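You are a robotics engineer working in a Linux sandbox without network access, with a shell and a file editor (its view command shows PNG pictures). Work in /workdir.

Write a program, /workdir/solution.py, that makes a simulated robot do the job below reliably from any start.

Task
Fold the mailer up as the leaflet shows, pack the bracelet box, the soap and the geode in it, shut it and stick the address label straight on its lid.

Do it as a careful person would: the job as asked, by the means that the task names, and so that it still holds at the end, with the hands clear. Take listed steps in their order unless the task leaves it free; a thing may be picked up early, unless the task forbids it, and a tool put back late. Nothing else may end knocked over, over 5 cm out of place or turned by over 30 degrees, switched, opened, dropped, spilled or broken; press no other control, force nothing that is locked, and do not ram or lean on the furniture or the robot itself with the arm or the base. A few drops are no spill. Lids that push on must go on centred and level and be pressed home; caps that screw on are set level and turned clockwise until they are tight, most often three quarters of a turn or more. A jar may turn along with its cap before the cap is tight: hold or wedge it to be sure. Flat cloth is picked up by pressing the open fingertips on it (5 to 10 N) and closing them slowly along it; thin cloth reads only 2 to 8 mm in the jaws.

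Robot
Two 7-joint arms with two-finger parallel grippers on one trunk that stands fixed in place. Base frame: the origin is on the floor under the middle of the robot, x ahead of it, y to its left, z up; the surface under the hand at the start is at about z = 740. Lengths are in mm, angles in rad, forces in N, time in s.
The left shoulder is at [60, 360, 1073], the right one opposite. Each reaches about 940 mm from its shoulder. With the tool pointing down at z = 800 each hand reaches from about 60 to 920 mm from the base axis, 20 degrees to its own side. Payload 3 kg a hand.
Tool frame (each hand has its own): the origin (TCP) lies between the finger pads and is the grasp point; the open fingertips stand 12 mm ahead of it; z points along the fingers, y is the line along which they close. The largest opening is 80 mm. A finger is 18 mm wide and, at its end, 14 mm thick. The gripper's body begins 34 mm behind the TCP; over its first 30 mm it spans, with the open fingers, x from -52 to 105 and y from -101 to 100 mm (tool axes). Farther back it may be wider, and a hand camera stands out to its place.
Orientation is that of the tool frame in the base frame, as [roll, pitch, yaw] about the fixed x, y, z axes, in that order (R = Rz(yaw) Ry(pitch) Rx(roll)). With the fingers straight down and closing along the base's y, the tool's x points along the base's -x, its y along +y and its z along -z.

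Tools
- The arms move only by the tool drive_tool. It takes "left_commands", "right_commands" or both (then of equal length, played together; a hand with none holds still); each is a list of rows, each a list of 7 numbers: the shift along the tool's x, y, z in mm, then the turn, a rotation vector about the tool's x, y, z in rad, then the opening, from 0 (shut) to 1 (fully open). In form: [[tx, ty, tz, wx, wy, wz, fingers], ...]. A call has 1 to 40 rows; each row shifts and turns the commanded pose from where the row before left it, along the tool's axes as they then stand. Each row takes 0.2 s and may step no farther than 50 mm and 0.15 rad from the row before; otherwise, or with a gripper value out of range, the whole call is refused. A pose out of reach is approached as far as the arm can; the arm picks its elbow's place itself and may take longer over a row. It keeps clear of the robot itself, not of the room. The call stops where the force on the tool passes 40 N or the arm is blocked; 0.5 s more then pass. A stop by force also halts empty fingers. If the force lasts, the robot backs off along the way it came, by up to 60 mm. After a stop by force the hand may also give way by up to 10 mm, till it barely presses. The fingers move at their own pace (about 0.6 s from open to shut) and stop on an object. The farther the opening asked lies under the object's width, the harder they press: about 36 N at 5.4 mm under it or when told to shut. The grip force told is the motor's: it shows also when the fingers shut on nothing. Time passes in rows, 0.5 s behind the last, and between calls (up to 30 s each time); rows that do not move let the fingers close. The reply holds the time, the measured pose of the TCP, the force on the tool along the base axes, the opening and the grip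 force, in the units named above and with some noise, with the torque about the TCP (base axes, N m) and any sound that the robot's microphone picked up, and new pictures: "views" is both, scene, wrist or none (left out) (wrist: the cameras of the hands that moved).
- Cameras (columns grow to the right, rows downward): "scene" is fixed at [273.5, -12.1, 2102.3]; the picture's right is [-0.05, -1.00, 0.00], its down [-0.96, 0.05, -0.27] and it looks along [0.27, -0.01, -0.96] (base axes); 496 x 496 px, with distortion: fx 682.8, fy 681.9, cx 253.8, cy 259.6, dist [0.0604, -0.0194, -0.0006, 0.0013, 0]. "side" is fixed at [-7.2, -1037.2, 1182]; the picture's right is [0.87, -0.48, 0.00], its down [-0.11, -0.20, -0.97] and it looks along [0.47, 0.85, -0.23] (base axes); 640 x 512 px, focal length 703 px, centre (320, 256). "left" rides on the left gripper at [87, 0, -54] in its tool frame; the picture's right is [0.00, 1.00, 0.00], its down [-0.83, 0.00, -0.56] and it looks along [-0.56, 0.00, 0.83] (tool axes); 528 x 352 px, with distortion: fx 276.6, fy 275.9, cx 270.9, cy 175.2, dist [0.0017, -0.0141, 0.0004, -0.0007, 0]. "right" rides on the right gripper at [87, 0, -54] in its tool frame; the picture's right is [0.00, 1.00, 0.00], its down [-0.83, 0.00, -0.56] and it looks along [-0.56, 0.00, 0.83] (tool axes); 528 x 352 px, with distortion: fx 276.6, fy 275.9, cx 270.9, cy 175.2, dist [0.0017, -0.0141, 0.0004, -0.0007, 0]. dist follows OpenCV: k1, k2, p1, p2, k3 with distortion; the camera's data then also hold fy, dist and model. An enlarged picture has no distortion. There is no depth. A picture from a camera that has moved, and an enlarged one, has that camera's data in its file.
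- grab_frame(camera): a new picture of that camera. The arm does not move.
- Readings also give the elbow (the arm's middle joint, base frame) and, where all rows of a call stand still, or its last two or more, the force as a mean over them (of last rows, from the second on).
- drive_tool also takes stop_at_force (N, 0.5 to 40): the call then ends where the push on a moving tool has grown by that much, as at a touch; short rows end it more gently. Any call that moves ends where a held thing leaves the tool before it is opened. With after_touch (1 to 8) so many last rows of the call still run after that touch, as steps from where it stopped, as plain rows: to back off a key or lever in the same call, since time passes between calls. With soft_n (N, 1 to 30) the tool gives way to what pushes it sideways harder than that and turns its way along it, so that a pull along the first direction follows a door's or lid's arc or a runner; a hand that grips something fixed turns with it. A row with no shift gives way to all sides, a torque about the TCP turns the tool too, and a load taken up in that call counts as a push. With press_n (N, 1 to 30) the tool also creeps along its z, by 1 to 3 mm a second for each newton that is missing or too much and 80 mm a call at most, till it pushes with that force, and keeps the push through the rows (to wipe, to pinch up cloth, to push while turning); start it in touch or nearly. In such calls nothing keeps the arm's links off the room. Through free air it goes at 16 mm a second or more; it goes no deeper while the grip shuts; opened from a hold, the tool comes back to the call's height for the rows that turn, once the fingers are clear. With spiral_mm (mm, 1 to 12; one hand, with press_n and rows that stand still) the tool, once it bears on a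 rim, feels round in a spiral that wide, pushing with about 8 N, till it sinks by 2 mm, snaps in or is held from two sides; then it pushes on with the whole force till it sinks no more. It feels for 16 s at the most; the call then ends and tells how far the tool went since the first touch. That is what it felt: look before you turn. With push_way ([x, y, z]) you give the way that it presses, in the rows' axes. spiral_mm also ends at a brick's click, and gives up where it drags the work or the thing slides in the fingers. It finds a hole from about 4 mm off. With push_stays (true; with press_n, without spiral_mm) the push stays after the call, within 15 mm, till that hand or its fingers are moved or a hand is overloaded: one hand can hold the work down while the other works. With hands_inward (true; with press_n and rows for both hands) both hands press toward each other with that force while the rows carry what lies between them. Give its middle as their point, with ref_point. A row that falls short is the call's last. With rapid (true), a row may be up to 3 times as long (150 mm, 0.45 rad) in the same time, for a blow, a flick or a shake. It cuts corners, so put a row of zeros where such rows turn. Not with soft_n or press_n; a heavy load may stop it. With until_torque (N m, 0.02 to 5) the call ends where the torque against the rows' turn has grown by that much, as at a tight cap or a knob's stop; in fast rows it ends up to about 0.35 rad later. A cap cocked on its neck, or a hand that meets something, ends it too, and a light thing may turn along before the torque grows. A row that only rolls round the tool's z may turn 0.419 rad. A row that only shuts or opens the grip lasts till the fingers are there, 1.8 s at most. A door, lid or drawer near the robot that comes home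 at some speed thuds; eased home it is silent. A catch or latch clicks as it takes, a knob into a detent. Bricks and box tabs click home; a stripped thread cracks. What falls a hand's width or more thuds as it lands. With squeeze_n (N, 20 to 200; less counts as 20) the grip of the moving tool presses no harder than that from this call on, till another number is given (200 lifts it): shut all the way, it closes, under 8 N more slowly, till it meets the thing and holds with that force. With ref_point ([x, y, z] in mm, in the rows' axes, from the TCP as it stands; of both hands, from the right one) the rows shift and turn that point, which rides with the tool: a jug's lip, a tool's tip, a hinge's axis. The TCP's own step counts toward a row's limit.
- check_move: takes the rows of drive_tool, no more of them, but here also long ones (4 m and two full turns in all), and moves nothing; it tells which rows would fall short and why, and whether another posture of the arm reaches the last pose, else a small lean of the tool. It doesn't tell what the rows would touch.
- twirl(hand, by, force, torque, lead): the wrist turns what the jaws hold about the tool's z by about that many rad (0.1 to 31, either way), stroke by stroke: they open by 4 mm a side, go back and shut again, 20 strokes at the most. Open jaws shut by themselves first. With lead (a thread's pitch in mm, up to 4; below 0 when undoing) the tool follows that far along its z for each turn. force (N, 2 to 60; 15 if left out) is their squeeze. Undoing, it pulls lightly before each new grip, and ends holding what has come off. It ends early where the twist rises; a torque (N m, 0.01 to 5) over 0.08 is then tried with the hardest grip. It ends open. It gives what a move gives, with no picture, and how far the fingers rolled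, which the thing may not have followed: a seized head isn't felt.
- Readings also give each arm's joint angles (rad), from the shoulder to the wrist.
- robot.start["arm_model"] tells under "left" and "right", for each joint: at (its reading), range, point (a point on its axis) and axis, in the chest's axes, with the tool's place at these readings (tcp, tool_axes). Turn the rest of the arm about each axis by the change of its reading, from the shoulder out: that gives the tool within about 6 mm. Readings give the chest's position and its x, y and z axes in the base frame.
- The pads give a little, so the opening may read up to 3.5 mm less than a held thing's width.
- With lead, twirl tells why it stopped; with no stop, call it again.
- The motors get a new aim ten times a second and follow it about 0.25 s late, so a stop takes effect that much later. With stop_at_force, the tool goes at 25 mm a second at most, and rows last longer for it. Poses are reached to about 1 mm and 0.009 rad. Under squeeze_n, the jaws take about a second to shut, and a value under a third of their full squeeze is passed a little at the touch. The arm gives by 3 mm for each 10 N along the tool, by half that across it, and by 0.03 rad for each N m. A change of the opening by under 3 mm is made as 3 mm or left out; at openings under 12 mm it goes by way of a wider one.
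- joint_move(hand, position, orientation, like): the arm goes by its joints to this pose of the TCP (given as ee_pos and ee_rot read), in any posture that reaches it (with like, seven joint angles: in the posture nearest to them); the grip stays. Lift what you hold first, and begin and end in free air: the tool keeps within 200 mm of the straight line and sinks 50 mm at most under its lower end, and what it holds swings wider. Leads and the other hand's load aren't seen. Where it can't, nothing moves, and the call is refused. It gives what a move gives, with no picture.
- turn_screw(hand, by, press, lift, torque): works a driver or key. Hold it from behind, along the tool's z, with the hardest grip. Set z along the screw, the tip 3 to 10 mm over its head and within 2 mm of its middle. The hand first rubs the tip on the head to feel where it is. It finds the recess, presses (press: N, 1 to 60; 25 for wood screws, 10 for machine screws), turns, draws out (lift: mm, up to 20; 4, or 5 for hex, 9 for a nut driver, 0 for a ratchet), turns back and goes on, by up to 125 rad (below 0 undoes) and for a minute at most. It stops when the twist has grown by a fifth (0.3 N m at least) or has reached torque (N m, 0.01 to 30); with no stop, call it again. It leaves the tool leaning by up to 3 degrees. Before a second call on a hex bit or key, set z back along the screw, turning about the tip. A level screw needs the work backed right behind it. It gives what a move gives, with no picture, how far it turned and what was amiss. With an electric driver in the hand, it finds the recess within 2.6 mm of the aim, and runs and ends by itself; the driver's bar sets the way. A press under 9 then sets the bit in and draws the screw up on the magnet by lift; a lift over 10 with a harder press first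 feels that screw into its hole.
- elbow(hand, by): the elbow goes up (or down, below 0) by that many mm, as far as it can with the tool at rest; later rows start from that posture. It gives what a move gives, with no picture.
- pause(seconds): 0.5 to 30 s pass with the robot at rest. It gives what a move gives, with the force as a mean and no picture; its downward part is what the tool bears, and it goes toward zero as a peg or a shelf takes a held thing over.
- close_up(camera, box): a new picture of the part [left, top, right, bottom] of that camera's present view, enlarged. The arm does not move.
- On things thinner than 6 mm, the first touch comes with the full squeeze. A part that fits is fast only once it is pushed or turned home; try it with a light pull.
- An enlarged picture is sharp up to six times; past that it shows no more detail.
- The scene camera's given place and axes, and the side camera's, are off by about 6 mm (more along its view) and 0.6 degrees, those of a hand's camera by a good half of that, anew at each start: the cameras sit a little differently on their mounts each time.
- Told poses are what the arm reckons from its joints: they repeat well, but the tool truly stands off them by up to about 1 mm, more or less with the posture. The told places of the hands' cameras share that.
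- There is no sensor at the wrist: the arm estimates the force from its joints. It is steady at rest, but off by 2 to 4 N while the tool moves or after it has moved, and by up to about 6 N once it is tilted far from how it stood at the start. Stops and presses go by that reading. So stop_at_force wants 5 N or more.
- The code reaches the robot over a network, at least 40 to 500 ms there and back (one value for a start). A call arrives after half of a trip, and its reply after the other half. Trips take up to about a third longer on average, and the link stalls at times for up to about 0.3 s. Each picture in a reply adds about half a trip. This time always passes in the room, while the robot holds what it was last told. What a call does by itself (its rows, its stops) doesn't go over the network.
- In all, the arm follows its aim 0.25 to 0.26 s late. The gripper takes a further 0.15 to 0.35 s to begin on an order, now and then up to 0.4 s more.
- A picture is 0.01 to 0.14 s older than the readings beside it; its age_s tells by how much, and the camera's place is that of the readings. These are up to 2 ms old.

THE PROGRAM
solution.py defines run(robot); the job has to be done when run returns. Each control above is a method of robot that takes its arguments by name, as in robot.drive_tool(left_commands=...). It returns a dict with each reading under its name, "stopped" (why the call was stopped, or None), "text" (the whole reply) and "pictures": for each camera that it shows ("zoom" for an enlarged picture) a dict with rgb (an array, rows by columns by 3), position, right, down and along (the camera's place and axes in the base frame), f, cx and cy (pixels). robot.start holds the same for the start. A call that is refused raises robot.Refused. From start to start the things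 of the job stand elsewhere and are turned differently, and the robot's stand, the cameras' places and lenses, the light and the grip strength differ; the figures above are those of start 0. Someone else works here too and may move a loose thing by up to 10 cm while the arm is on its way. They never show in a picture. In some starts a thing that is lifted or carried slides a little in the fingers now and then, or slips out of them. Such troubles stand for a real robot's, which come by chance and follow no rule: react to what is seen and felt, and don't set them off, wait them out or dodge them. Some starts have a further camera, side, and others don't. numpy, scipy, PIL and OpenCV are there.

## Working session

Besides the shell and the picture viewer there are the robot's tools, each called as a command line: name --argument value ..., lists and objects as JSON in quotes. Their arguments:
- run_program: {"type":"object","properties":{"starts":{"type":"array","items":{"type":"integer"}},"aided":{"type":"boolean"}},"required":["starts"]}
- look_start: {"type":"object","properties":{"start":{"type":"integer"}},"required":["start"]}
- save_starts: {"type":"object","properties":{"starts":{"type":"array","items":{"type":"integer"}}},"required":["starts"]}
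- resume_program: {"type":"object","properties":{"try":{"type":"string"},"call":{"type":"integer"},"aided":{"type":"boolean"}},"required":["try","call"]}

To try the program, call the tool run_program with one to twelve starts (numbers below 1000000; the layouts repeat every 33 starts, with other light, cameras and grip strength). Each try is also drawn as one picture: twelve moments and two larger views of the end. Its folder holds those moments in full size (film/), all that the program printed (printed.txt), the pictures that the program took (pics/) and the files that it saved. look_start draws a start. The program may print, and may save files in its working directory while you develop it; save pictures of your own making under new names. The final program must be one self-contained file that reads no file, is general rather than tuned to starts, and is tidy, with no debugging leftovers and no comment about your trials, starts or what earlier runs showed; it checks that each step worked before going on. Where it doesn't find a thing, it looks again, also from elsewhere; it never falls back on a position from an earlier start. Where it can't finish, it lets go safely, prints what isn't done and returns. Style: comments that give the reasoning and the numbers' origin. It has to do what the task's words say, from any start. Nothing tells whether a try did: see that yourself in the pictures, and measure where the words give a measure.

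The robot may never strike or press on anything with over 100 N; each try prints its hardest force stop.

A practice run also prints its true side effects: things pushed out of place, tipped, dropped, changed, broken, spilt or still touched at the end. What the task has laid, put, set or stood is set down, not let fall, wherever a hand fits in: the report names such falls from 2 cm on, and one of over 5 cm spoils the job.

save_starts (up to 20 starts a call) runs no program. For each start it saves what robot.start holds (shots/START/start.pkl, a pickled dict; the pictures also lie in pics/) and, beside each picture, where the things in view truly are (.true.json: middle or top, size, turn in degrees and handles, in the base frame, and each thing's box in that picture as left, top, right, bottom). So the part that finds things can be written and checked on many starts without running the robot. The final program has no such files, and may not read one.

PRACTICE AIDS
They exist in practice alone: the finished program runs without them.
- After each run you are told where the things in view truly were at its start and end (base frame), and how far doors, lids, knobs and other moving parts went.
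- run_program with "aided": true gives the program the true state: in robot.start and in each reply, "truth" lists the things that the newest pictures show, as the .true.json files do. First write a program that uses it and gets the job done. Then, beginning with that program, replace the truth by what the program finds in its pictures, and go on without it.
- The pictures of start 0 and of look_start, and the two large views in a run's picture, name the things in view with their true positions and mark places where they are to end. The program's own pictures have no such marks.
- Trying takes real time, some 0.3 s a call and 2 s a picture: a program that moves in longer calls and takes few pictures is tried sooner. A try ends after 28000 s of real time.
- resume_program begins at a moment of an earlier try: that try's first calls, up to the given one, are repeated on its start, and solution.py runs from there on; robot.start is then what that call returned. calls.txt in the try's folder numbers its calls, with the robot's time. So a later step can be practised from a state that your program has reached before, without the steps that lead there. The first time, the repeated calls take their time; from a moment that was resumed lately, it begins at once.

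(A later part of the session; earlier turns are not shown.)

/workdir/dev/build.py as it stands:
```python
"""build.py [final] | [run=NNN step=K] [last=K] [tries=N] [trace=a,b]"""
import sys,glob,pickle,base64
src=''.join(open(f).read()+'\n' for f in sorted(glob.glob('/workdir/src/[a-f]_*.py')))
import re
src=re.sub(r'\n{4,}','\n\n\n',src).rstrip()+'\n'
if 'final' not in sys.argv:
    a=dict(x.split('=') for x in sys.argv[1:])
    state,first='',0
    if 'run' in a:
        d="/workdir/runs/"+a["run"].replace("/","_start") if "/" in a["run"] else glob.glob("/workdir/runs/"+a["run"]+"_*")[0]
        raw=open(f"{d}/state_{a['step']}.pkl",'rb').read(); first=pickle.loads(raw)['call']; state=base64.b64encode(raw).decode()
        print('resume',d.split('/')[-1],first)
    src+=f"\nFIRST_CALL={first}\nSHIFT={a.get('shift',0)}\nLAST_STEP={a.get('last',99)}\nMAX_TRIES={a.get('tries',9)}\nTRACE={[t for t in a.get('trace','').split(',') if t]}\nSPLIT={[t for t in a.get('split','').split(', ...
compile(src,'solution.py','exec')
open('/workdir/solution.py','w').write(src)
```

```bash
cd /workdir && sed -n 451,890p src/e_steps.py
```

```text
        """One hand holds the far side flap down, the other folds the two ears in."""
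        self.hold_flap(-s)
        for name, fold in ((SIDE[s] + 'back ear', self.push_back_ear), (SIDE[s] + 'front ear', self.turn_front_ear)):
            if name not in self.creased or self.angle(name) < 72:
                fold(s, name)
                self.look([HAND_ON[s]])
        self.let_go(HAND_ON[-s])
        return min(self.angle(SIDE[s] + name) for name in EARS.values()) > 72

    def push_back_ear(self, s, name):
        arms, M, hand = self.arms, self.frame(), HAND_ON[s]
        first = max(0., self.angle(name) - 15)
        start = M @ behind_ear(s, first, 16)
        arms.travel({hand: moved(start, s * 25 * M[:3, 0])}, {hand: 0.})
        arms.move({hand: start})
        self.expect({name: 82.})
        arms.move({hand: [M @ behind_ear(s, angle) for angle in np.linspace(first, 140, 11)]})
        arms.pause(5)
        self.creased.add(name)
        arms.move({hand: [M @ behind_ear(s, angle) for angle in (125, 110, 95, 80, 65)]})
        arms.move({hand: moved(arms.aim[hand], s * 40 * M[:3, 0] + [0, 0, 60])})

    def turn_front_ear(self, s, name):
        """A push on a front ear would fold its wall instead, so it is pinched and turned about its crease."""
        arms, M, hand = self.arms, self.frame(), HAND_ON[s]
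        first = np.clip(self.angle(name), 0, 70)
        arms.travel({hand: raised(M @ astride_ear(s, first), 40)}, {hand: 70.})
        arms.move({hand: M @ astride_ear(s, first)}, 8)
        arms.grip(hand, 0., squeeze_n=20)
        if arms.opening(hand) < 1:
            raise Trouble(f'the {name} is not in the jaws')
        self.expect({name: 85.})
        arms.move({hand: [M @ astride_ear(s, angle) for angle in np.linspace(first, 144, 14)]})
        arms.pause(5)
        self.creased.add(name)
        arms.move({hand: [M @ astride_ear(s, angle) for angle in (130, 115, 100, 88)]})
        arms.grip(hand, 30.)
        arms.move({hand: raised(arms.aim[hand], 45)})

    def raise_flaps(self, attempt):
        """Lifts both side flaps by their tips at once, so that the two pushes cancel.

        The first lift only curls the tips up; the second takes them with the fingers' flat sides."""
        arms, M = self.arms, self.frame()
        shift = dict.fromkeys(HANDS, np.zeros(3))

        def both(points, step=10.):
            arms.move({HAND_ON[s]: [moved(M @ beside_flap(s, *point), shift[HAND_ON[s]]) for point in points] for s in SIDE}, step)

        def by_edge(angle, push):
            return 93 + (120.2 - push) * cos(angle) + .9 * sin(angle), 1.5 + (120.2 - push) * sin(angle) - .9 * cos(angle)

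        def by_side(angle):
            return (93 + ramp(angle, 2, 118, 15, 116.5, 40, 117, 90, 118) * cos(angle) + 1.5 * sin(angle),
                    118 * sin(angle) - ramp(angle, 2, 3.5, 40, 4, 70, 4.5))
        arms.travel({HAND_ON[s]: M @ beside_flap(s, 222, 28) for s in SIDE}, dict.fromkeys(HANDS, 80.))
        higher = arms.feel({HAND_ON[s]: M @ beside_flap(s, 222, 0) for s in SIDE})
        shift = {hand: np.array([0, 0, higher[hand] - .2]) for hand in HANDS}
        both([by_edge(0, -8)])
        both([by_edge(0, 3)], 2)
        for s in SIDE:                  # the tips are where the fingers stopped
            give = arms.give(HAND_ON[s]) @ M[:3, 0] * s
            shift[HAND_ON[s]] += s * M[:3, 0] * np.clip(give - 3 - .5 * attempt, -2.5, 1.5)
        self.expect({SIDE[s] + name: angle for s in SIDE for name, angle in (('outer', 33.), ('top', 10.), ('inner', 4.))})
        both([by_edge(angle, 3) for angle in (0, 2, 5, 9, 14, 19)])
        arms.pause(1)
        both([by_edge(14, 3), by_edge(9, 3), by_edge(6, -8), (222, 8)])
        both([(222, 1)], 1.5)
        both([(211, 1)], 2)
        both([by_side(angle) for angle in (4, 7, 11, 15, 20, 25, 30, 36, 42, 48, 54, 61, 68, 75)], 15)
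        arms.pause(3)
        both([by_side(angle) for angle in (65, 55, 45, 38)] + [(215, 62), (230, 80)], 15)
        self.look()
        return all(self.flap_height(s) > 50 for s in SIDE)

    def flap_height(self, s):
        return past_flap_tip(*(self.angle(SIDE[s] + name) for name in FLAP), 0, 0)[1]

    def draw_ears(self, s):
        """Presses a fingertip on the top corner of each ear on one side and draws the two together.

        That stands front and back wall square, which they don't by themselves, and holds the box."""
        arms, M, hand = self.arms, self.frame(), HAND_ON[s]
        frames = panel_frames({**self.room.mailer, 'x': 0., 'y': 0., 'yaw': 0.})
        back, front = (apply(frames[SIDE[s] + name], [s * EAR_CORNER[0], t * EAR_CORNER[1], CARD / 2]) for t, name in EARS.items())
        u, v, z = (back + front) / 2 - [0, 0, TABLE]
        start = np.array([v, z, np.clip(back[1] - front[1] - 14, 44, 80)])
        square = np.array([0, 55, 44])                  # the corners of square walls lie 55 high and 59 apart
        self.hold(hand, M @ on_side(s, abs(u), v, z), 5, start[2], elbow=ROLLING_ELBOWS)
        pressed = arms.aim[hand][:3, 3] - (M @ on_side(s, abs(u), v, z))[:3, 3]
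        for share in (.25, .5, .75, 1):
            v, z, opening = start + share * (square - start)
            arms.move({hand: moved(M @ on_side(s, abs(u), v, z), (1 + share) * pressed)}, 1.5, {hand: opening})
        self.expect({'front': 86., 'back': 86.})

    def roll_over(self, s, v):
        """Stands a side wall up and folds its inner wall down over the ears, ending with the jaws astride both."""
        arms, M, hand = self.arms, self.frame(), HAND_ON[s]
        folds = [self.angle(SIDE[s] + name) for name in FLAP]

        def flap(*folds, lean=20):
            return M @ beside_flap(s, *past_flap_tip(*folds, lean), lean, v=v)
        if sum(folds[1:]) < 70:
            # Under a low flap the hand leans less, or its outer finger would meet the table.
            entry = flap(folds[0] - 6, *folds[1:], 18, lean=ramp(self.flap_height(s), 35, 0, 65, 15))
            arms.travel({hand: moved(entry, s * 30 * M[:3, 0])}, elbows=ROLLING_ELBOWS)
            arms.move({hand: entry})
            arms.move({hand: [flap(*point) for point in (
                (35, 10, 4, 18), (45, 13, 5, 18), (53, 16, 6, 18), (60, 18, 6, 18), (68, 20, 7, 17), (75, 22, 7, 17), (83, 24, 8, 16),
                (90, 26, 8, 16), (91, 33, 10, 15), (91, 42, 13, 15), (91, 47, 15, 14), (91, 53, 20, 14)) if point[0] > folds[0]]}, 12)
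        else:                           # it was rolled before and has sprung open
            over = M @ beside_flap(s, 48, 70, 24, v=v)
            arms.travel({hand: over @ pose([0, 0, -60])}, elbows=ROLLING_ELBOWS)
            arms.move({hand: over}, 6)
        self.expect_wall(s)
        # As the jaws narrow, the outer finger comes in beside the wall and the inner one folds the flap down.
        for opening in (60., 48., 38.):
            arms.move({hand: M @ beside_flap(s, 48, 70, 24, opening, v)}, 5, {hand: opening})
        if arms.opening(hand) > 45:
            raise Trouble(f'the {SIDE[s]}flap is wedged between the fingers')
        arms.move({hand: [M @ beside_flap(s, u, z, lean, 38, v) for u, z, lean in ((45, 55, 12), (44, 40, 0), (44, 18, 0))]}, 4)

    def expect_wall(self, s):
        names = [SIDE[s] + name for name in FLAP]
        self.expect(dict.fromkeys(names, 90.))
        self.others.append({**self.room.mailer, **dict(zip(names, (52., 46., 58.)))})       # rolled and sprung open

    def roll_side(self, s):
        """One hand holds the box; the other rolls a side wall and presses its tabs into their slots."""
        arms, M, hand, v = self.arms, self.frame(), HAND_ON[s], -8

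        def astride(u, z):
            return M @ tip([s * u, v, z], down(-90))
        self.stand_by(**{hand: SIDE_VIEW})
        second = self.side_stands(-s)
        if second:
            self.hold(opposite(hand), M @ on_side(-s, 89, -28, WALL_TOP), 10, 0., elbow=ROLLING_ELBOWS)
        else:
            self.draw_ears(-s)          # the wall's top only passes the ears of square walls
        if self.side_stands(s):         # from an earlier try; not being home, it may have sprung open meanwhile
            self.expect_wall(s)
            self.look([hand], held=True)
        if self.side_stands(s):
            arms.travel({hand: astride(80, 95)}, {hand: 50.}, ROLLING_ELBOWS)
            self.expect_wall(s)
            arms.move({hand: astride(80, 18)}, 4, stop_at_force=TOUCH)
        else:
            self.roll_over(s, v)
        self.ease(opposite(hand), 3 if second else -1.5)        # the jaws centre the box, which would jolt a hand that pressed on it
        arms.move({hand: astride(84, 18)}, 8, {hand: 26.})
        palm, home = astride(89.5, WALL_TOP - PALM), False
        for _ in range(5):
            # The tabs scrape over the base on their way to the slots. That takes a firm squeeze, or several.
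            arms.move({hand: astride(89.5, 18)}, 8, {hand: 0.}, squeeze_n=75)
            arms.pause(.5)
            if arms.opening(hand) < 11:         # outer wall, ear and inner wall are 10 mm together
                arms.grip(hand, 0., squeeze_n=20)
                arms.land({hand: palm}, 9)      # the fingers drag the tabs into the slots' mouths ...
                arms.grip(hand, 13.5)
                arms.move({hand: raised(arms.aim[hand], -2)}, 1)        # ... and the palm presses them home
                home = arms.pose(hand)[2, 3] - palm[2, 3] < SEATED
                arms.move({hand: astride(89.5, 18)}, 4)
            if home:
                break
            arms.grip(hand, 26.)
        arms.grip(hand, 80.)                # wide, or a wall that springs open would be lifted along
        arms.move({hand: astride(89.5, 95)})
        self.let_go(opposite(hand))
        self.look()
        if home and self.angle(SIDE[s] + 'outer') > 83:         # the outline hardly shows the inner wall, but it was felt
            self.room.mailer.update({SIDE[s] + name: 90. for name in FLAP})
        return home and self.side_stands(s)

    def side_stands(self, s):
        return self.angle(SIDE[s] + 'outer') > 83 and self.angle(SIDE[s] + 'top') + self.angle(SIDE[s] + 'inner') > 150

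    def press_side(self, s):
        """Presses a wall's top with about 25 N. It is home where the fingers sink to the wall's height."""
        arms, hand = self.arms, HAND_ON[s]
        top = self.frame() @ tip([s * 88, 0, 62], down(-90, -90, 8))
        arms.travel({hand: raised(top, 25)}, {hand: 0.})
        arms.land({hand: top}, 12)
        home = arms.pose(hand)[2, 3] - top[2, 3] < SEATED
        self.let_go(hand)
        return home

    def seat_sides(self, attempt):
        for s in (1, -1):
            if not (self.side_stands(s) and self.press_side(s)):
                self.roll_side(s)
                return False
            self.stand_by(**{HAND_ON[s]: SIDE_VIEW})
        self.room.mailer.update({SIDE[s] + name: angle for s in SIDE for name, angle in (
            ('outer', 90.), ('top', 93.), ('inner', 87.), ('front ear', 90.), ('back ear', 90.))}, front=90., back=90.)
        self.loose = {'lid', 'tuck'}
        self.look()
        return True

    # ------------------------------------------------------------ the lid

    def fold_tuck(self, attempt):
        """Presses the tuck flap's edge toward the lid's crease. The push goes down into the box, so it needs no holding."""
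        self.look()
        arms, M = self.arms, self.frame()
        chord = LID_LENGTH * unit(0) + TUCK_LENGTH * unit(self.angle('tuck'))
        length, slope = np.linalg.norm(chord), 90 + self.angle('lid') + bearing(chord)

        def at(angle, distance):
            return M @ tip([0, *(LID_CREASE + distance * unit(angle))], down(180))
        arms.travel({'left': at(slope, length + 25)}, {'left': 0.})
        arms.move({'left': at(slope, length + 4)}, 8)
        arms.move({'left': at(slope, length - 4)}, 2)
        self.expect({'tuck': 91., 'lid': -22.})
        arms.move({'left': [at(ramp(distance, 100, 92, length, slope), distance) for distance in np.linspace(length - 4, 75, 20)]}, 4)
        arms.pause(5)
        arms.move({'left': at(92, 150)})
        self.look()
        return self.angle('tuck') > 80

    def fold_wing(self, s):
        """One hand stands the lid upright and presses on its top edge, the other sweeps the wing in."""
        arms, M, hand = self.arms, self.frame(), HAND_ON[s]
        other, name, slope = opposite(hand), SIDE[s] + 'wing', 90 + self.angle('lid')

        def on_nose(angle, dz):
            return raised(M @ tip([0, *(LID_CREASE + 105.5 * unit(angle))], down(-90)), dz)
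        self.hold(other, on_nose(slope, 0), 2)
        arms.move({other: [on_nose(angle, -3) for angle in np.linspace(slope, 88, 5)]}, 8)
        arms.move({other: on_nose(88, -9)}, 2)
        self.expect({'lid': -2.})
        first = max(0., self.angle(name) - 15)
        arms.travel({hand: moved(M @ at_wing(s, first, 15), s * 40 * M[:3, 0])}, {hand: 0.})
        self.expect({name: 89.})
        arms.move({hand: [M @ at_wing(s, first, 15)] + [M @ at_wing(s, angle) for angle in np.linspace(first, 153, 13)]})
        arms.pause(5)
        arms.move({hand: [M @ at_wing(s, angle) for angle in (140, 120, 100, 80)] + [moved(M @ at_wing(s, 80), s * 50 * M[:3, 0])]}, 12)
        self.let_go(other)
        self.expect({'lid': -13.})
        self.look()
        return self.angle(name) > 80

    def lower_lid(self, attempt):
        """Draws the lid forward with a fingertip pressed on its top edge: a level push would slide the box."""
        arms, M, rise = self.arms, self.frame(), 90 - self.angle('lid')

        def on_nose(angle, gap):        # with the rear one of the open fingers
            return M @ tip([0, *(LID_CREASE + (105.5 + gap) * unit(180 - angle) - [47, 0])], down(180))
        arms.travel({'left': raised(on_nose(rise, 0), 28)}, {'left': 80.})
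        arms.land({'left': on_nose(rise, 0)}, 3)
        self.expect({'lid': 30.})
        arms.move({'left': [on_nose(angle, ramp(angle, 54, -1, 75, -3)) for angle in np.linspace(rise, 35, 11)]}, 8)
        arms.pause(4)
        arms.move({'left': [on_nose(angle, -1) for angle in (42, 50, 58, 66)] + [on_nose(70, 10), raised(on_nose(70, 10), 20)]}, 8)
        self.look()
        return self.angle('lid') > 15

    def shut_lid(self, attempt):
        """With one finger on the lid and one on the tuck flap, bends the flap in so that it passes the front wall."""
        arms, M = self.arms, self.frame()
        rise, tuck = 94 - self.angle('lid'), self.angle('tuck')
        if rise > 20:
            start = M @ astride_nose(max(rise, 48), tuck, 45)[0]
            arms.travel({'left': start @ pose([0, 0, -45])}, {'left': 45.})
            arms.move({'left': start})
            self.expect({'lid': 90., 'tuck': 90., 'left wing': 90., 'right wing': 90.})
            arms.move({'left': [M @ astride_nose(angle, tuck, 45)[0] for angle in np.linspace(max(rise, 48), 46, 4)]}, 6)
            for rises, tuck in (((42,), 100), ((37, 32, 27, 22, 17), 115)):
                opening = astride_nose(30, tuck)[1]
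                arms.move({'left': [M @ astride_nose(angle, tuck)[0] for angle in rises]}, 3, {'left': opening})
            lean = np.degrees(np.arccos(-arms.aim['left'][2, 2]))
            arms.move({'left': [M @ astride_nose(angle, tuck, opening, tilt)[0]
                                 for angle, tilt in ((15, .7 * lean), (13, .3 * lean), (11, 0), (8, -8))]}, 3)
            arms.move({'left': M @ astride_nose(-6, tuck, opening, -8)[0]}, 2)
            self.let_go('left')
        self.expect({'lid': 90.})
        self.hold('left', M @ tip([0, -25, LID_TOP], down(180)), 7, 0.)
        arms.pause(5)
        self.let_go('left')
        self.look(also=LOW_VIEW)
        return self.is_shut()

    def is_shut(self):
        return min(self.angle(name) for name in ('lid', 'tuck', 'left wing', 'right wing')) > 80

    # ------------------------------------------------------------ the label

    def seek_label(self):
        room = self.room
        for turn, elevation, distance in ((200, 68, 240), (240, 62, 300), (170, 70, 380)):
            self.arms.travel({'right': camera_pose('right', room.label[:3, 3], bearing(room.label[:, 0]) + turn, elevation, distance)}, {'right': 80.})
            view = self.view('right')
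            label = find_label(view)
            if label is not None:
                finer = find_label(view, label[:2, 3], 80)
                return label if finer is None else finer
        return None

    def peel_label(self, attempt):
        """Pinches the corner that stands out of the feeder, from the right, and peels the label up."""
        room, arms = self.room, self.arms
        label = self.seek_label()
        if label is None:
            raise Trouble('the label is not seen on the feeder')
        room.label = label

        self.skew = next((skew for skew in range(0, 40, 5) if reach_left('right', label @ at_label(skew, 55, 14)) > 15), 40)

        def at(back, z):
            return label @ at_label(self.skew, back, z)
        arms.travel({'right': at(55, 14)}, {'right': 24.})
        arms.move({'right': [at(32, 2), at(-2, -1.5)]}, 6)        # the lower finger passes 4 mm under the label's edge
        arms.move({'right': at(-1.5, 4)}, 2)
        arms.move({'right': at(-1, 7)}, 2, {'right': 14.})
        arms.move({'right': at(0, 10)}, 2, {'right': 0.}, squeeze_n=20)
        arms.move({'right': [at(4, 18), at(8, 30)]}, 3)
        arms.move({'right': [at(14, 45), at(20, 60), at(25, 80), at(30, 110)]}, 5)
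        arms.load['right'] = np.array([[-19, 0, 35, 28], [-19, 0, 68, 30]], float)
        if find_label(self.view('scene', label[:3, 3]), label[:2, 3], 80) is None:
            return True
        arms.load['right'] = None
        return False

    def on_lid(self, hand, u, v=LABEL_PLACE[1]):
        """The edge of closed fingertips on the shut lid, each hand leant to its own side."""
        side = 180 if hand == 'left' else 0
        return self.frame() @ tip([u, v, LID_TOP], down(side, side, 45 if hand == 'left' else 25), x=8)

    def label_on_lid(self, views):
        """How the label lies off its place on the lid, or None if it is not there."""
        return next((patch for view in views for patch in white_patches(view, self.frame() @ LABEL_ON_LID, 90)), None)

    def label_in_hand(self):
        """How the label sits in the right hand's fingers, off the way it was meant to be pinched."""
        meant = self.arms.pose('right') @ np.linalg.inv(at_label(self.skew, 2, 0, 90))
        for side, elevation in ((90, 48), (120, 55), (70, 40)):
            self.arms.travel({'left': camera_pose('left', meant[:3, 3], side, elevation, 270)}, {'left': 80.})
            for patch in white_patches(self.view('left'), meant, 75):
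                return patch
        raise Trouble('the label is not seen in the fingers')

    def lay_label(self, attempt):
        """The glue would pull the lid up and drag the box, so the left hand holds the lid and then the label."""
        arms = self.arms
        if self.label_on_lid(self.look(['left'])) is not None and arms.load['right'] is None:
            return True
        arms.travel({'right': raised(self.frame() @ laying_label(self.skew, 52), 28)})
        M = self.frame() @ LABEL_ON_LID @ np.linalg.inv(LABEL_ON_LID @ self.label_in_hand())

        def at(*place):
            return M @ laying_label(self.skew, *place)
        self.hold('left', self.on_lid('left', -72), 5, 0.)
        arms.move({'right': raised(at(52), 28)}, 6)
        arms.move({'right': at(52)}, 6)
        arms.load['right'] = None
        arms.move({'right': [at(height) for height in (47, 42, 36, 30, 24, 18)]}, 2.5)
        pin = self.on_lid('left', *(LABEL_PLACE + [-32, 20 * sin(self.skew)]))
        arms.move({'left': [raised(self.on_lid('left', -72), 12), raised(pin, 12)]}, 8)
        arms.land({'left': pin}, 5)
        arms.move({'right': at(20)}, 2, {'right': 13.})
        arms.move({'right': at(20, 30)}, 1.5)
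        arms.move({'right': at(55, 60)})
        self.let_go('left')
        return True

    def smooth_label(self, attempt):
        """Wipes the label down from its fixed end, in lanes as wide as the closed fingers."""
        arms = self.arms
        self.look()
        self.hold('left', self.on_lid('left', -72), 8, 0.)
        for v in LABEL_PLACE[1] + np.array([0, -13, 13]):
            start, end = (self.on_lid('right', LABEL_PLACE[0] + u, v) for u in (-41, 47))
            arms.travel({'right': raised(start, 15)}, {'right': 0.})
            higher = arms.feel({'right': start})['right']
            arms.move({'right': raised(end, higher - 2.5)}, 5)
            arms.move({'right': raised(end, 15)}, 5)
        self.let_go('left')
        label = self.label_on_lid(self.look(also=LOW_VIEW))
        return self.is_shut() and label is not None and abs(bearing(label[:, 0])) < 5

    # ------------------------------------------------------------ the order of the steps

    def steps(self):
        """What is to be done, at which work place, how, and in how many tries at most."""
        return [
            ('find the things', None, self.survey, 3),
            ('clear the ground', None, self.clear_ground, 6),
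            ('slide the blank into place', None, self.slide_blank, 6),
            ('fold the front wall', 'walls', self.fold_front, 5),
            ('raise the end of the lid', 'walls', self.curl_tuck, 5),
            ('fold the back wall', 'walls', self.fold_back, 4),
            ('turn the box', None, lambda attempt: self.move_box('sides'), 3),
            ('fold the right ears', 'sides', lambda attempt: self.fold_ears(1), 4),
            ('fold the left ears', 'sides', lambda attempt: self.fold_ears(-1), 4),
            ('raise the side flaps', 'sides', self.raise_flaps, 5),
            ('roll the right wall', 'sides', lambda attempt: self.roll_side(1), 4),
            ('roll the left wall', 'sides', lambda attempt: self.roll_side(-1), 4),
            ('press the side walls home', None, self.seat_sides, 3),
            ('draw the box to the middle', None, lambda attempt: self.move_box('lid'), 3),
            *((f'pack the {name}', 'lid', lambda attempt, name=name: self.pack(name), 5) for name in PACKING),
            ('fold the tuck flap', 'lid', self.fold_tuck, 4),
            ('fold the left wing', 'lid', lambda attempt: self.fold_wing(-1), 3),
            ('fold the right wing', 'lid', lambda attempt: self.fold_wing(1), 3),
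            ('lower the lid', None, self.lower_lid, 3),
            ('shut the lid', None, self.shut_lid, 4),
            ('peel the label off', None, self.peel_label, 4),
            ('lay the label on the lid', None, self.lay_label, 2),
            ('smooth the label down', None, self.smooth_label, 2)]

    def recover(self):
        """Gets the hands clear, puts down what is carried and finds the mailer again."""
        arms = self.arms
        arms.withdraw()
        if self.carried and self.has_slipped():
            arms.load['left'] = self.carried = None
        if self.carried:
            self.park()
        if self.places:
            self.look()

    def attempt(self, what, place, step, tries):
        for attempt in range(tries):
            try:
                if self.carried or self.others:         # the last recovery was cut short
                    self.recover()
                if place and not self.is_at(place, 35, 12):
                    self.slide_blank(attempt) if self.angle('front') < 45 else self.move_box(place)
                if step(attempt):
                    return True
                print(f'{what}: not right yet')
            except (Trouble, self.robot.Refused) as trouble:
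                print(f'{what}: {trouble}')
                try:
                    self.recover()
                except (Trouble, self.robot.Refused) as further:
                    print(f'{what}: {further}')
        return False
```

```bash
cd /workdir && python3 dev/build.py final && wc -l solution.py && python3 - <<'EOF'
import ast,re
src=open('/workdir/solution.py').read()
t=ast.parse(src)
names=[]
for n in ast.walk(t):
    if isinstance(n,(ast.FunctionDef,ast.ClassDef)): names.append(n.name)
for n in t.body:
    if isinstance(n,ast.Assign):
        for x in ast.walk(n.targets[0]):
            if isinstance(x,ast.Name): names.append(x.id)
for n in sorted(set(names)):
    if len(re.findall(r'\b'+re.escape(n)+r'\b',src))<2: print('unused',n)
# unused locals
for f in ast.walk(t):
    if isinstance(f,ast.FunctionDef):
        st={x.id for x in ast.walk(f) if isinstance(x,ast.Name) and isinstance(x.ctx,ast.Store)}
        ld={x.id for x in ast.walk(f) if isinstance(x,ast.Name) and isinstance(x.ctx,ast.Load)}
        for v in st-ld-{'_'}: print(f.name,'local unused',v)
print('longest line',max(map(len,src.splitlines())))
EOF
grep -n -i -E "open\(|truth|pickle|debug|run ?[0-9]|start [0-9]|trial|TODO|imwrite|save" solution.py; python3 -m pyflakes solution.py 2>&1 | head; cp solution.py dev/final_v1.py
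```

```text
2170 solution.py
chart local unused count
longest line 151
python3.13: No module named pyflakes
```

run_program --starts '[42,47]' --aided false

```text
start 42: the program ran to its end; ended at 1303 s after 753 calls; force stops 0; side effects: none; picture: runs/108_start42/film.png
truly, at the start (base frame, mm): mailer middle [606.0, 107.0, 741.0], turned -63.0 degrees; bracelet box middle [515.0, 383.0, 749.0], turned -169.0 degrees; mailer inside top [610.0, 109.0, 743.0], turned -63.0 degrees; soap middle [705.0, 388.0, 749.0], turned -77.0 degrees; geode middle [608.0, 436.0, 749.0], turned -6.0 degrees; address label middle [578.0, -220.0, 815.0], turned -81.0 degrees; mailer left inner wall middle [522.0, 273.0, 741.0], turned to 0.0 degrees (shut 90.0, open 0.0); mailer right front ear middle [585.0, -31.0, 741.0], turned to -0.0 degrees (shut 90.0, open 0.0); mailer front wall middle [533.0, 69.0, 741.0], turned to 0.0 degrees (shut 90.0, open 0.0); mailer left wall top middle [536.0, 245.0, 741.0], turned to 0.0 degrees (shut 90.0, open 0.0); mailer left front ear middle [482.0, 171.0, 741.0], turned to -0.0 degrees (shut 90.0, open 0.0); mailer left outer wall middle [551.0, 216.0, 741.0], turned to -0.0 degrees (shut 90.0, open 0.0); mailer right outer wall middle [662.0, -2.0, 741.0], turned to -0.0 degrees (shut 90.0, open 0.0); mailer right wall top middle [677.0, -31.0, 741.0], turned to 0.0 degrees (shut 90.0, open 0.0); label feeder middle [637.0, -211.0, 777.0], turned -81.0 degrees; mailer left back ear middle [628.0, 245.0, 741.0], turned to 0.0 degrees (shut 90.0, open 0.0)
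truly, at the end (base frame, mm): mailer middle [536.0, 181.0, 741.0], turned -90.0 degrees; bracelet box middle [537.0, 226.0, 752.0], turned -90.0 degrees; mailer inside top [540.0, 181.0, 743.0], turned -90.0 degrees; soap middle [564.0, 160.0, 752.0], turned 180.0 degrees; geode middle [516.0, 156.0, 752.0], turned -177.0 degrees; address label middle [536.0, 169.0, 799.0], turned -89.0 degrees; mailer left wall top middle [536.0, 271.0, 799.0], turned to 91.7 degrees (shut 90.0, open 0.0); mailer right wall top middle [537.0, 91.0, 800.0], turned to 89.7 degrees (shut 90.0, open 0.0); mailer left front ear middle [506.0, 271.0, 769.0], turned to 89.5 degrees (shut 90.0, open 0.0); mailer left lid wing middle [537.0, 264.0, 776.0], turned to 88.9 degrees (shut 90.0, open 0.0); mailer right front ear middle [506.0, 91.0, 769.0], turned to 89.5 degrees (shut 90.0, open 0.0); mailer left outer wall middle [536.0, 275.0, 771.0], turned to 89.5 degrees (shut 90.0, open 0.0); mailer right lid wing middle [537.0, 99.0, 776.0], turned to 88.9 degrees (shut 90.0, open 0.0); mailer right outer wall middle [537.0, 88.0, 771.0], turned to 89.5 degrees (shut 90.0, open 0.0); mailer left inner wall middle [536.0, 268.0, 771.0], turned to 87.6 degrees (shut 90.0, open 0.0); mailer right inner wall middle [537.0, 95.0, 771.0], turned to 89.6 degrees (shut 90.0, open 0.0)
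truly, parts that move: mailer left inner wall turns from 90 (shut) to 0 (open) degrees: 0 at the start, 0 to 105.9 on the way, 87.6 at the end; mailer right front ear turns from 90 (shut) to 0 (open) degrees: -0 at the start, -7.4 to 141.5 on the way, 89.5 at the end; mailer front wall turns from 90 (shut) to 0 (open) degrees: 0 at the start, 0 to 138.4 on the way, 89.2 at the end; mailer left wall top turns from 90 (shut) to 0 (open) degrees: 0 at the start, -0.4 to 98.2 on the way, 91.7 at the end; mailer left front ear turns from 90 (shut) to 0 (open) degrees: -0 at the start, -7.4 to 141.6 on the way, 89.5 at the end; mailer left outer wall turns from 90 (shut) to 0 (open) degrees: -0 at the start, -0.2 to 90.4 on the way, 89.5 at the end; mailer right outer wall turns from 90 (shut) to 0 (open) degrees: -0 at the start, -0.1 to 90.4 on the way, 89.5 at the end; mailer right wall top turns from 90 (shut) to 0 (open) degrees: 0 at the start, -0.3 to 98.9 on the way, 89.7 at the end
Done: the mailer is folded, packed, shut and labelled.

start 47: the program ran to its end; ended at 1319 s after 786 calls; force stops 0; side effects: none; picture: runs/108_start47/film.png
truly, at the start (base frame, mm): mailer middle [532.0, 34.0, 741.0], turned -125.0 degrees; bracelet box middle [425.0, 318.0, 749.0], turned -32.0 degrees; mailer inside top [535.0, 31.0, 743.0], turned -125.0 degrees; soap middle [699.0, 267.0, 749.0], turned 179.0 degrees; geode middle [547.0, 364.0, 749.0], turned -111.0 degrees; address label middle [412.0, -291.0, 815.0], turned -77.0 degrees; mailer right back ear middle [533.0, -106.0, 741.0], turned to 0.0 degrees (shut 90.0, open 0.0); label feeder middle [470.0, -278.0, 777.0], turned -77.0 degrees; mailer right lid wing middle [607.0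, -146.0, 741.0], turned to 0.0 degrees (shut 90.0, open 0.0); mailer right outer wall middle [461.0, -66.0, 741.0], turned to -0.0 degrees (shut 90.0, open 0.0); mailer right wall top middle [442.0, -93.0, 741.0], turned to 0.0 degrees (shut 90.0, open 0.0); mailer right inner wall middle [424.0, -119.0, 741.0], turned to 0.0 degrees (shut 90.0, open 0.0); mailer left front ear middle [531.0, 173.0, 741.0], turned to -0.0 degrees (shut 90.0, open 0.0); mailer back wall middle [600.0, -14.0, 741.0], turned to -0.0 degrees (shut 90.0, open 0.0); mailer lid middle [666.0, -62.0, 741.0], turned to -0.0 degrees (shut 90.0, open 0.0); mailer right front ear middle [400.0, -12.0, 741.0], turned to -0.0 degrees (shut 90.0, open 0.0)
truly, at the end (base frame, mm): mailer middle [539.0, 114.0, 741.0], turned -88.0 degrees; bracelet box middle [537.0, 155.0, 752.0], turned -88.0 degrees; mailer inside top [543.0, 114.0, 743.0], turned -88.0 degrees; soap middle [567.0, 92.0, 752.0], turned -177.0 degrees; geode middle [519.0, 86.0, 752.0], turned -168.0 degrees; address label middle [540.0, 102.0, 799.0], turned -88.0 degrees; mailer left wall top middle [536.0, 204.0, 799.0], turned to 93.5 degrees (shut 90.0, open 0.0); mailer right wall top middle [542.0, 24.0, 800.0], turned to 88.1 degrees (shut 90.0, open 0.0); mailer left lid wing middle [537.0, 196.0, 776.0], turned to 89.7 degrees (shut 90.0, open 0.0); mailer left front ear middle [505.0, 203.0, 769.0], turned to 89.5 degrees (shut 90.0, open 0.0); mailer left outer wall middle [535.0, 208.0, 771.0], turned to 89.5 degrees (shut 90.0, open 0.0); mailer right front ear middle [511.0, 23.0, 769.0], turned to 89.5 degrees (shut 90.0, open 0.0); mailer right lid wing middle [542.0, 32.0, 776.0], turned to 88.9 degrees (shut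 90.0, open 0.0); mailer left inner wall middle [536.0, 200.0, 771.0], turned to 85.8 degrees (shut 90.0, open 0.0); mailer right outer wall middle [542.0, 21.0, 771.0], turned to 89.5 degrees (shut 90.0, open 0.0); mailer right inner wall middle [541.0, 28.0, 771.0], turned to 91.2 degrees (shut 90.0, open 0.0)
truly, parts that move: mailer right back ear turns from 90 (shut) to 0 (open) degrees: 0 at the start, 0 to 140.2 on the way, 89.5 at the end; mailer right lid wing turns from 90 (shut) to 0 (open) degrees: 0 at the start, 0 to 150.4 on the way, 88.9 at the end; mailer right outer wall turns from 90 (shut) to 0 (open) degrees: -0 at the start, -0 to 90.4 on the way, 89.5 at the end; mailer right wall top turns from 90 (shut) to 0 (open) degrees: 0 at the start, -0.3 to 99.2 on the way, 88.1 at the end; mailer right inner wall turns from 90 (shut) to 0 (open) degrees: 0 at the start, 0 to 110.3 on the way, 91.2 at the end; mailer left front ear turns from 90 (shut) to 0 (open) degrees: -0 at the start, -4.7 to 141.2 on the way, 89.5 at the end; mailer back wall turns from 90 (shut) to 0 (open) degrees: -0 at the start, -0 to 133.1 on the way, 91.1 at the end; mailer lid turns from 90 (shut) to 0 (open) degrees: -0 at the start, -40.7 to 91.5 on the way, 91.1 at the end
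clear the ground: the thing slipped out of the fingers
Done: the mailer is folded, packed, shut and labelled.
```

View /workdir/runs/108_start42/film.png

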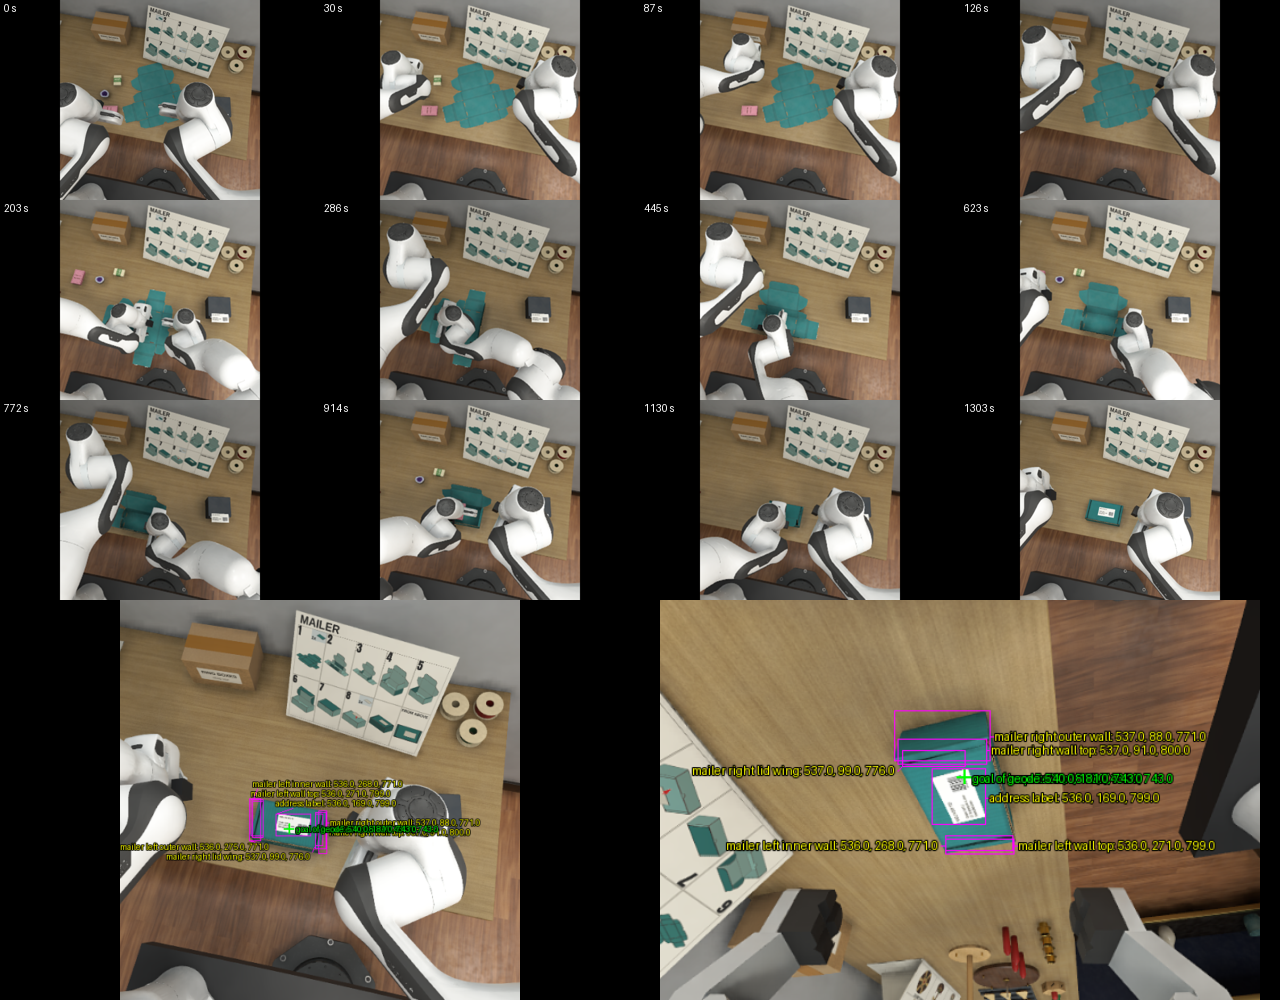

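```bash
cd /workdir && ls runs/108_start42 runs/108_start42/film runs/108_start42/pics | head -60; ls runs/108_start42/pics | tail -8; cat runs/108_start42/printed.txt; cat dev/mont.py
```

```text
runs/108_start42:
calls.txt
film
film.png
pics
printed.txt
solution.py

runs/108_start42/film:
00_0s.png
01_30s.png
02_87s.png
03_126s.png
04_203s.png
05_286s.png
06_445s.png
07_623s.png
08_772s.png
09_914s.png
10_1130s.png
11_1303s.png

runs/108_start42/pics:
000_left.json
000_left.png
000_right.json
000_right.png
000_scene.json
000_scene.png
000_side.json
000_side.png
003_scene.json
003_scene.png
004_left.json
004_left.png
005_right.json
005_right.png
011_left.json
011_left.png
012_right.json
012_right.png
017_left.json
017_left.png
018_right.json
018_right.png
021_left.json
021_left.png
022_right.json
022_right.png
027_left.json
027_left.png
028_right.json
028_right.png
031_left.json
031_left.png
032_right.json
032_right.png
033_scene.json
033_scene.png
037_left.json
806_right.json
806_right.png
810_zoom.json
810_zoom.png
811_left.json
811_left.png
812_right.json
812_right.png
Done: the mailer is folded, packed, shut and labelled.
import sys
from PIL import Image
# usage: mont.py out cols scale files...
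out,cols,sc=sys.argv[1],int(sys.argv[2]),float(sys.argv[3])
ims=[Image.open(f).convert('RGB') for f in sys.argv[4:]]
ims=[i.resize((int(i.width*sc),int(i.height*sc)),Image.LANCZOS) for i in ims]
w=max(i.width for i in ims); h=max(i.height for i in ims)
W=Image.new('RGB',(w*cols,h*((len(ims)+cols-1)//cols)))
for k,im in enumerate(ims): W.paste(im,((k%cols)*w,(k//cols)*h))
W.save(out)
```

run_program --starts '[20,21,22,23,24,25,26,27,28,29]' --aided false

```text
start 20: the program ran to its end; ended at 735 s after 385 calls; force stops 5, the hardest at 40 N; side effects: none; picture: runs/109_start20/film.png
truly, at the start (base frame, mm): mailer middle [631.0, 166.0, 742.0], turned -57.0 degrees; bracelet box middle [627.0, 408.0, 749.0], turned 41.0 degrees; mailer inside top [634.0, 168.0, 743.0], turned -57.0 degrees; soap middle [838.0, 294.0, 752.0], turned 30.0 degrees; geode middle [773.0, 400.0, 749.0], turned 62.0 degrees; address label middle [501.0, -211.0, 815.0], turned -96.0 degrees; mailer left inner wall middle [528.0, 322.0, 742.0], turned to -0.0 degrees (shut 90.0, open 0.0); mailer right front ear middle [626.0, 26.0, 741.0], turned to -0.0 degrees (shut 90.0, open 0.0); label feeder middle [560.0, -217.0, 777.0], turned -96.0 degrees; mailer left wall top middle [546.0, 295.0, 742.0], turned to -0.0 degrees (shut 90.0, open 0.0); mailer front wall middle [562.0, 120.0, 741.0], turned to 0.0 degrees (shut 90.0, open 0.0); mailer left back ear middle [636.0, 306.0, 742.0], turned to 0.0 degrees (shut 90.0, open 0.0); mailer left outer wall middle [563.0, 268.0, 742.0], turned to -0.0 degrees (shut 90.0, open 0.0); candle cup middle [522.0, 706.0, 754.0], turned 90.0 degrees; red candle middle [619.0, 704.0, 774.0], turned -90.0 degrees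; mailer right outer wall middle [699.0, 64.0, 742.0], turned to -0.0 degrees (shut 90.0, open 0.0)
truly, at the end (base frame, mm): mailer middle [609.0, 199.0, 742.0], turned -90.0 degrees; bracelet box middle [618.0, 602.0, 749.0], turned 90.0 degrees; mailer inside top [613.0, 199.0, 743.0], turned -90.0 degrees; soap middle [495.0, 521.0, 749.0], turned 0.0 degrees; geode middle [752.0, 662.0, 749.0], turned 16.0 degrees; address label middle [501.0, -211.0, 815.0], turned -96.0 degrees; mailer left lid wing middle [722.0, 303.0, 833.0], turned to -0.1 degrees (shut 90.0, open 0.0); mailer right lid wing middle [724.0, 96.0, 833.0], turned to 0.0 degrees (shut 90.0, open 0.0); mailer tuck flap middle [769.0, 200.0, 894.0], turned to 19.0 degrees (shut 90.0, open 0.0); mailer right back ear middle [653.0, 106.0, 776.0], turned to 83.2 degrees (shut 90.0, open 0.0); mailer left back ear middle [652.0, 292.0, 776.0], turned to 82.4 degrees (shut 90.0, open 0.0); mailer right front ear middle [574.0, 106.0, 773.0], turned to 83.1 degrees (shut 90.0, open 0.0); mailer left front ear middle [573.0, 291.0, 773.0], turned to 82.9 degrees (shut 90.0, open 0.0); mailer right inner wall middle [610.0, 12.0, 741.0], turned to 0.2 degrees (shut 90.0, open 0.0); mailer left inner wall middle [608.0, 385.0, 742.0], turned to 0.3 degrees (shut 90.0, open 0.0); mailer lid middle [723.0, 200.0, 833.0], turned to -19.2 degrees (shut 90.0, open 0.0)
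truly, parts that move: mailer left inner wall turns from 90 (shut) to 0 (open) degrees: -0 at the start, -0 to 0.4 on the way, 0.3 at the end; mailer right front ear turns from 90 (shut) to 0 (open) degrees: -0 at the start, -4.4 to 142.4 on the way, 83.1 at the end; mailer left wall top turns from 90 (shut) to 0 (open) degrees: -0 at the start, -0.4 to -0 on the way, -0.3 at the end; mailer front wall turns from 90 (shut) to 0 (open) degrees: 0 at the start, 0 to 136.9 on the way, 79.8 at the end; mailer left back ear turns from 90 (shut) to 0 (open) degrees: 0 at the start, -0.1 to 142.4 on the way, 82.4 at the end; mailer left outer wall turns from 90 (shut) to 0 (open) degrees: -0 at the start, -0.1 to 0.1 on the way, 0.1 at the end; mailer right outer wall turns from 90 (shut) to 0 (open) degrees: -0 at the start, -0.2 to 0.2 on the way, 0 at the end; mailer left front ear turns from 90 (shut) to 0 (open) degrees: -0 at the start, -4.4 to 141.8 on the way, 82.9 at the end
raise the side flaps: stopped in row 4 (right hand): the force on the tool passed its limit at 40 N (the readings are from after the stop); the commanded pose is now the measured one
raise the side flaps: stopped in row 4 (right hand): the force on the tool passed its limit at 40 N (the readings are from after the stop); the commanded pose is now the measured one
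raise the side flaps: stopped in row 4 (right hand): the force on the tool passed its limit at 40 N (the readings are from after the stop); the commanded pose is now the measured one
raise the side flaps: stopped in row 3 (right hand): the force on the tool passed its limit at 40 N (the readings are from after the stop); the commanded pose is now the measured one
raise the side flaps: stopped in row 4 (right hand): the force on the tool passed its limit at 40 N (the readings are from after the stop); the commanded pose is now the measured one
Not done: raise the side flaps, roll the right wall, roll the left wall, press the side walls home, draw the box to the middle, pack the bracelet box, pack the soap, pack the geode, fold the tuck flap, fold the left wing, fold the right wing, lower the lid, shut the lid, peel the label off, lay the label on the lid, smooth the label down

start 21: the program ran to its end; ended at 1414 s after 769 calls; force stops 2, the hardest at 40 N; side effects: none; picture: runs/109_start21/film.png
truly, at the start (base frame, mm): mailer middle [482.0, 166.0, 742.0], turned -110.0 degrees; bracelet box middle [579.0, 340.0, 752.0], turned 149.0 degrees; mailer inside top [486.0, 164.0, 743.0], turned -110.0 degrees; soap middle [522.0, 462.0, 749.0], turned 142.0 degrees; geode middle [723.0, 357.0, 749.0], turned 112.0 degrees; address label middle [481.0, -299.0, 815.0], turned -64.0 degrees; mailer left inner wall middle [547.0, 341.0, 741.0], turned to 0.0 degrees (shut 90.0, open 0.0); mailer right lid wing middle [601.0, 12.0, 741.0], turned to 0.0 degrees (shut 90.0, open 0.0); mailer left wall top middle [536.0, 311.0, 741.0], turned to 0.0 degrees (shut 90.0, open 0.0); mailer left front ear middle [445.0, 301.0, 742.0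], turned to -0.0 degrees (shut 90.0, open 0.0); mailer left outer wall middle [525.0, 280.0, 741.0], turned to -0.0 degrees (shut 90.0, open 0.0); mailer right back ear middle [519.0, 31.0, 741.0], turned to 0.0 degrees (shut 90.0, open 0.0); mailer lid middle [636.0, 108.0, 741.0], turned to -0.0 degrees (shut 90.0, open 0.0); mailer tuck flap middle [709.0, 81.0, 741.0], turned to -0.0 degrees (shut 90.0, open 0.0); red candle middle [519.0, 654.0, 774.0], turned -90.0 degrees; mailer back wall middle [560.0, 137.0, 741.0], turned to 0.0 degrees (shut 90.0, open 0.0)
truly, at the end (base frame, mm): mailer middle [529.0, 135.0, 741.0], turned -90.0 degrees; bracelet box middle [528.0, 176.0, 752.0], turned 90.0 degrees; mailer inside top [533.0, 135.0, 743.0], turned -90.0 degrees; soap middle [555.0, 111.0, 752.0], turned 0.0 degrees; geode middle [510.0, 110.0, 752.0], turned 21.0 degrees; address label middle [531.0, 123.0, 799.0], turned -89.0 degrees; mailer left wall top middle [530.0, 225.0, 799.0], turned to 92.9 degrees (shut 90.0, open 0.0); mailer right wall top middle [529.0, 44.0, 799.0], turned to 91.1 degrees (shut 90.0, open 0.0); mailer left front ear middle [499.0, 225.0, 769.0], turned to 89.5 degrees (shut 90.0, open 0.0); mailer left lid wing middle [530.0, 217.0, 776.0], turned to 88.9 degrees (shut 90.0, open 0.0); mailer left outer wall middle [530.0, 228.0, 771.0], turned to 89.5 degrees (shut 90.0, open 0.0); mailer right front ear middle [498.0, 45.0, 769.0], turned to 89.5 degrees (shut 90.0, open 0.0); mailer right lid wing middle [530.0, 52.0, 776.0], turned to 88.9 degrees (shut 90.0, open 0.0); mailer right outer wall middle [529.0, 41.0, 771.0], turned to 89.5 degrees (shut 90.0, open 0.0); mailer left inner wall middle [530.0, 221.0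, 771.0], turned to 86.4 degrees (shut 90.0, open 0.0); mailer right inner wall middle [529.0, 48.0, 771.0], turned to 88.2 degrees (shut 90.0, open 0.0)
truly, parts that move: mailer left inner wall turns from 90 (shut) to 0 (open) degrees: 0 at the start, 0 to 105 on the way, 86.4 at the end; mailer right lid wing turns from 90 (shut) to 0 (open) degrees: 0 at the start, 0 to 147.2 on the way, 88.9 at the end; mailer left wall top turns from 90 (shut) to 0 (open) degrees: 0 at the start, -0.4 to 99.1 on the way, 92.9 at the end; mailer left front ear turns from 90 (shut) to 0 (open) degrees: -0 at the start, -3.9 to 141.7 on the way, 89.5 at the end; mailer left outer wall turns from 90 (shut) to 0 (open) degrees: -0 at the start, -0 to 90.4 on the way, 89.5 at the end; mailer right back ear turns from 90 (shut) to 0 (open) degrees: 0 at the start, 0 to 138.8 on the way, 89.5 at the end; mailer lid turns from 90 (shut) to 0 (open) degrees: -0 at the start, -42.7 to 91.5 on the way, 91.4 at the end; mailer tuck flap turns from 90 (shut) to 0 (open) degrees: -0 at the start, -0 to 144.8 on the way, 88.1 at the end
fold the right ears: the holding hand was jolted
pack the soap: the thing slipped out of the fingers
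Done: the mailer is folded, packed, shut and labelled.

start 22: the program ran to its end; ended at 1312 s after 732 calls; force stops 0; side effects: none; picture: runs/109_start22/film.png
truly, at the start (base frame, mm): mailer middle [567.0, 57.0, 741.0], turned -94.0 degrees; bracelet box middle [521.0, 410.0, 749.0], turned 139.0 degrees; mailer inside top [571.0, 57.0, 743.0], turned -94.0 degrees; soap middle [547.0, 292.0, 751.0], turned -87.0 degrees; geode middle [665.0, 268.0, 749.0], turned 27.0 degrees; address label middle [462.0, -374.0, 815.0], turned -52.0 degrees; mailer left inner wall middle [580.0, 243.0, 741.0], turned to -0.0 degrees (shut 90.0, open 0.0); mailer left wall top middle [578.0, 212.0, 741.0], turned to -0.0 degrees (shut 90.0, open 0.0); mailer left front ear middle [494.0, 176.0, 741.0], turned to -0.0 degrees (shut 90.0, open 0.0); mailer left outer wall middle [576.0, 179.0, 741.0], turned to 0.0 degrees (shut 90.0, open 0.0); mailer right back ear middle [641.0, -62.0, 741.0], turned to 0.0 degrees (shut 90.0, open 0.0); mailer right lid wing middle [725.0, -57.0, 741.0], turned to 0.0 degrees (shut 90.0, open 0.0); mailer right inner wall middle [554.0, -129.0, 741.0], turned to 0.0 degrees (shut 90.0, open 0.0); mailer right wall top middle [557.0, -97.0, 741.0], turned to 0.0 degrees (shut 90.0, open 0.0); mailer left back ear middle [657.0, 165.0, 741.0], turned to 0.0 degrees (shut 90.0, open 0.0); mailer right outer wall middle [559.0, -65.0, 741.0], turned to 0.0 degrees (shut 90.0, open 0.0)
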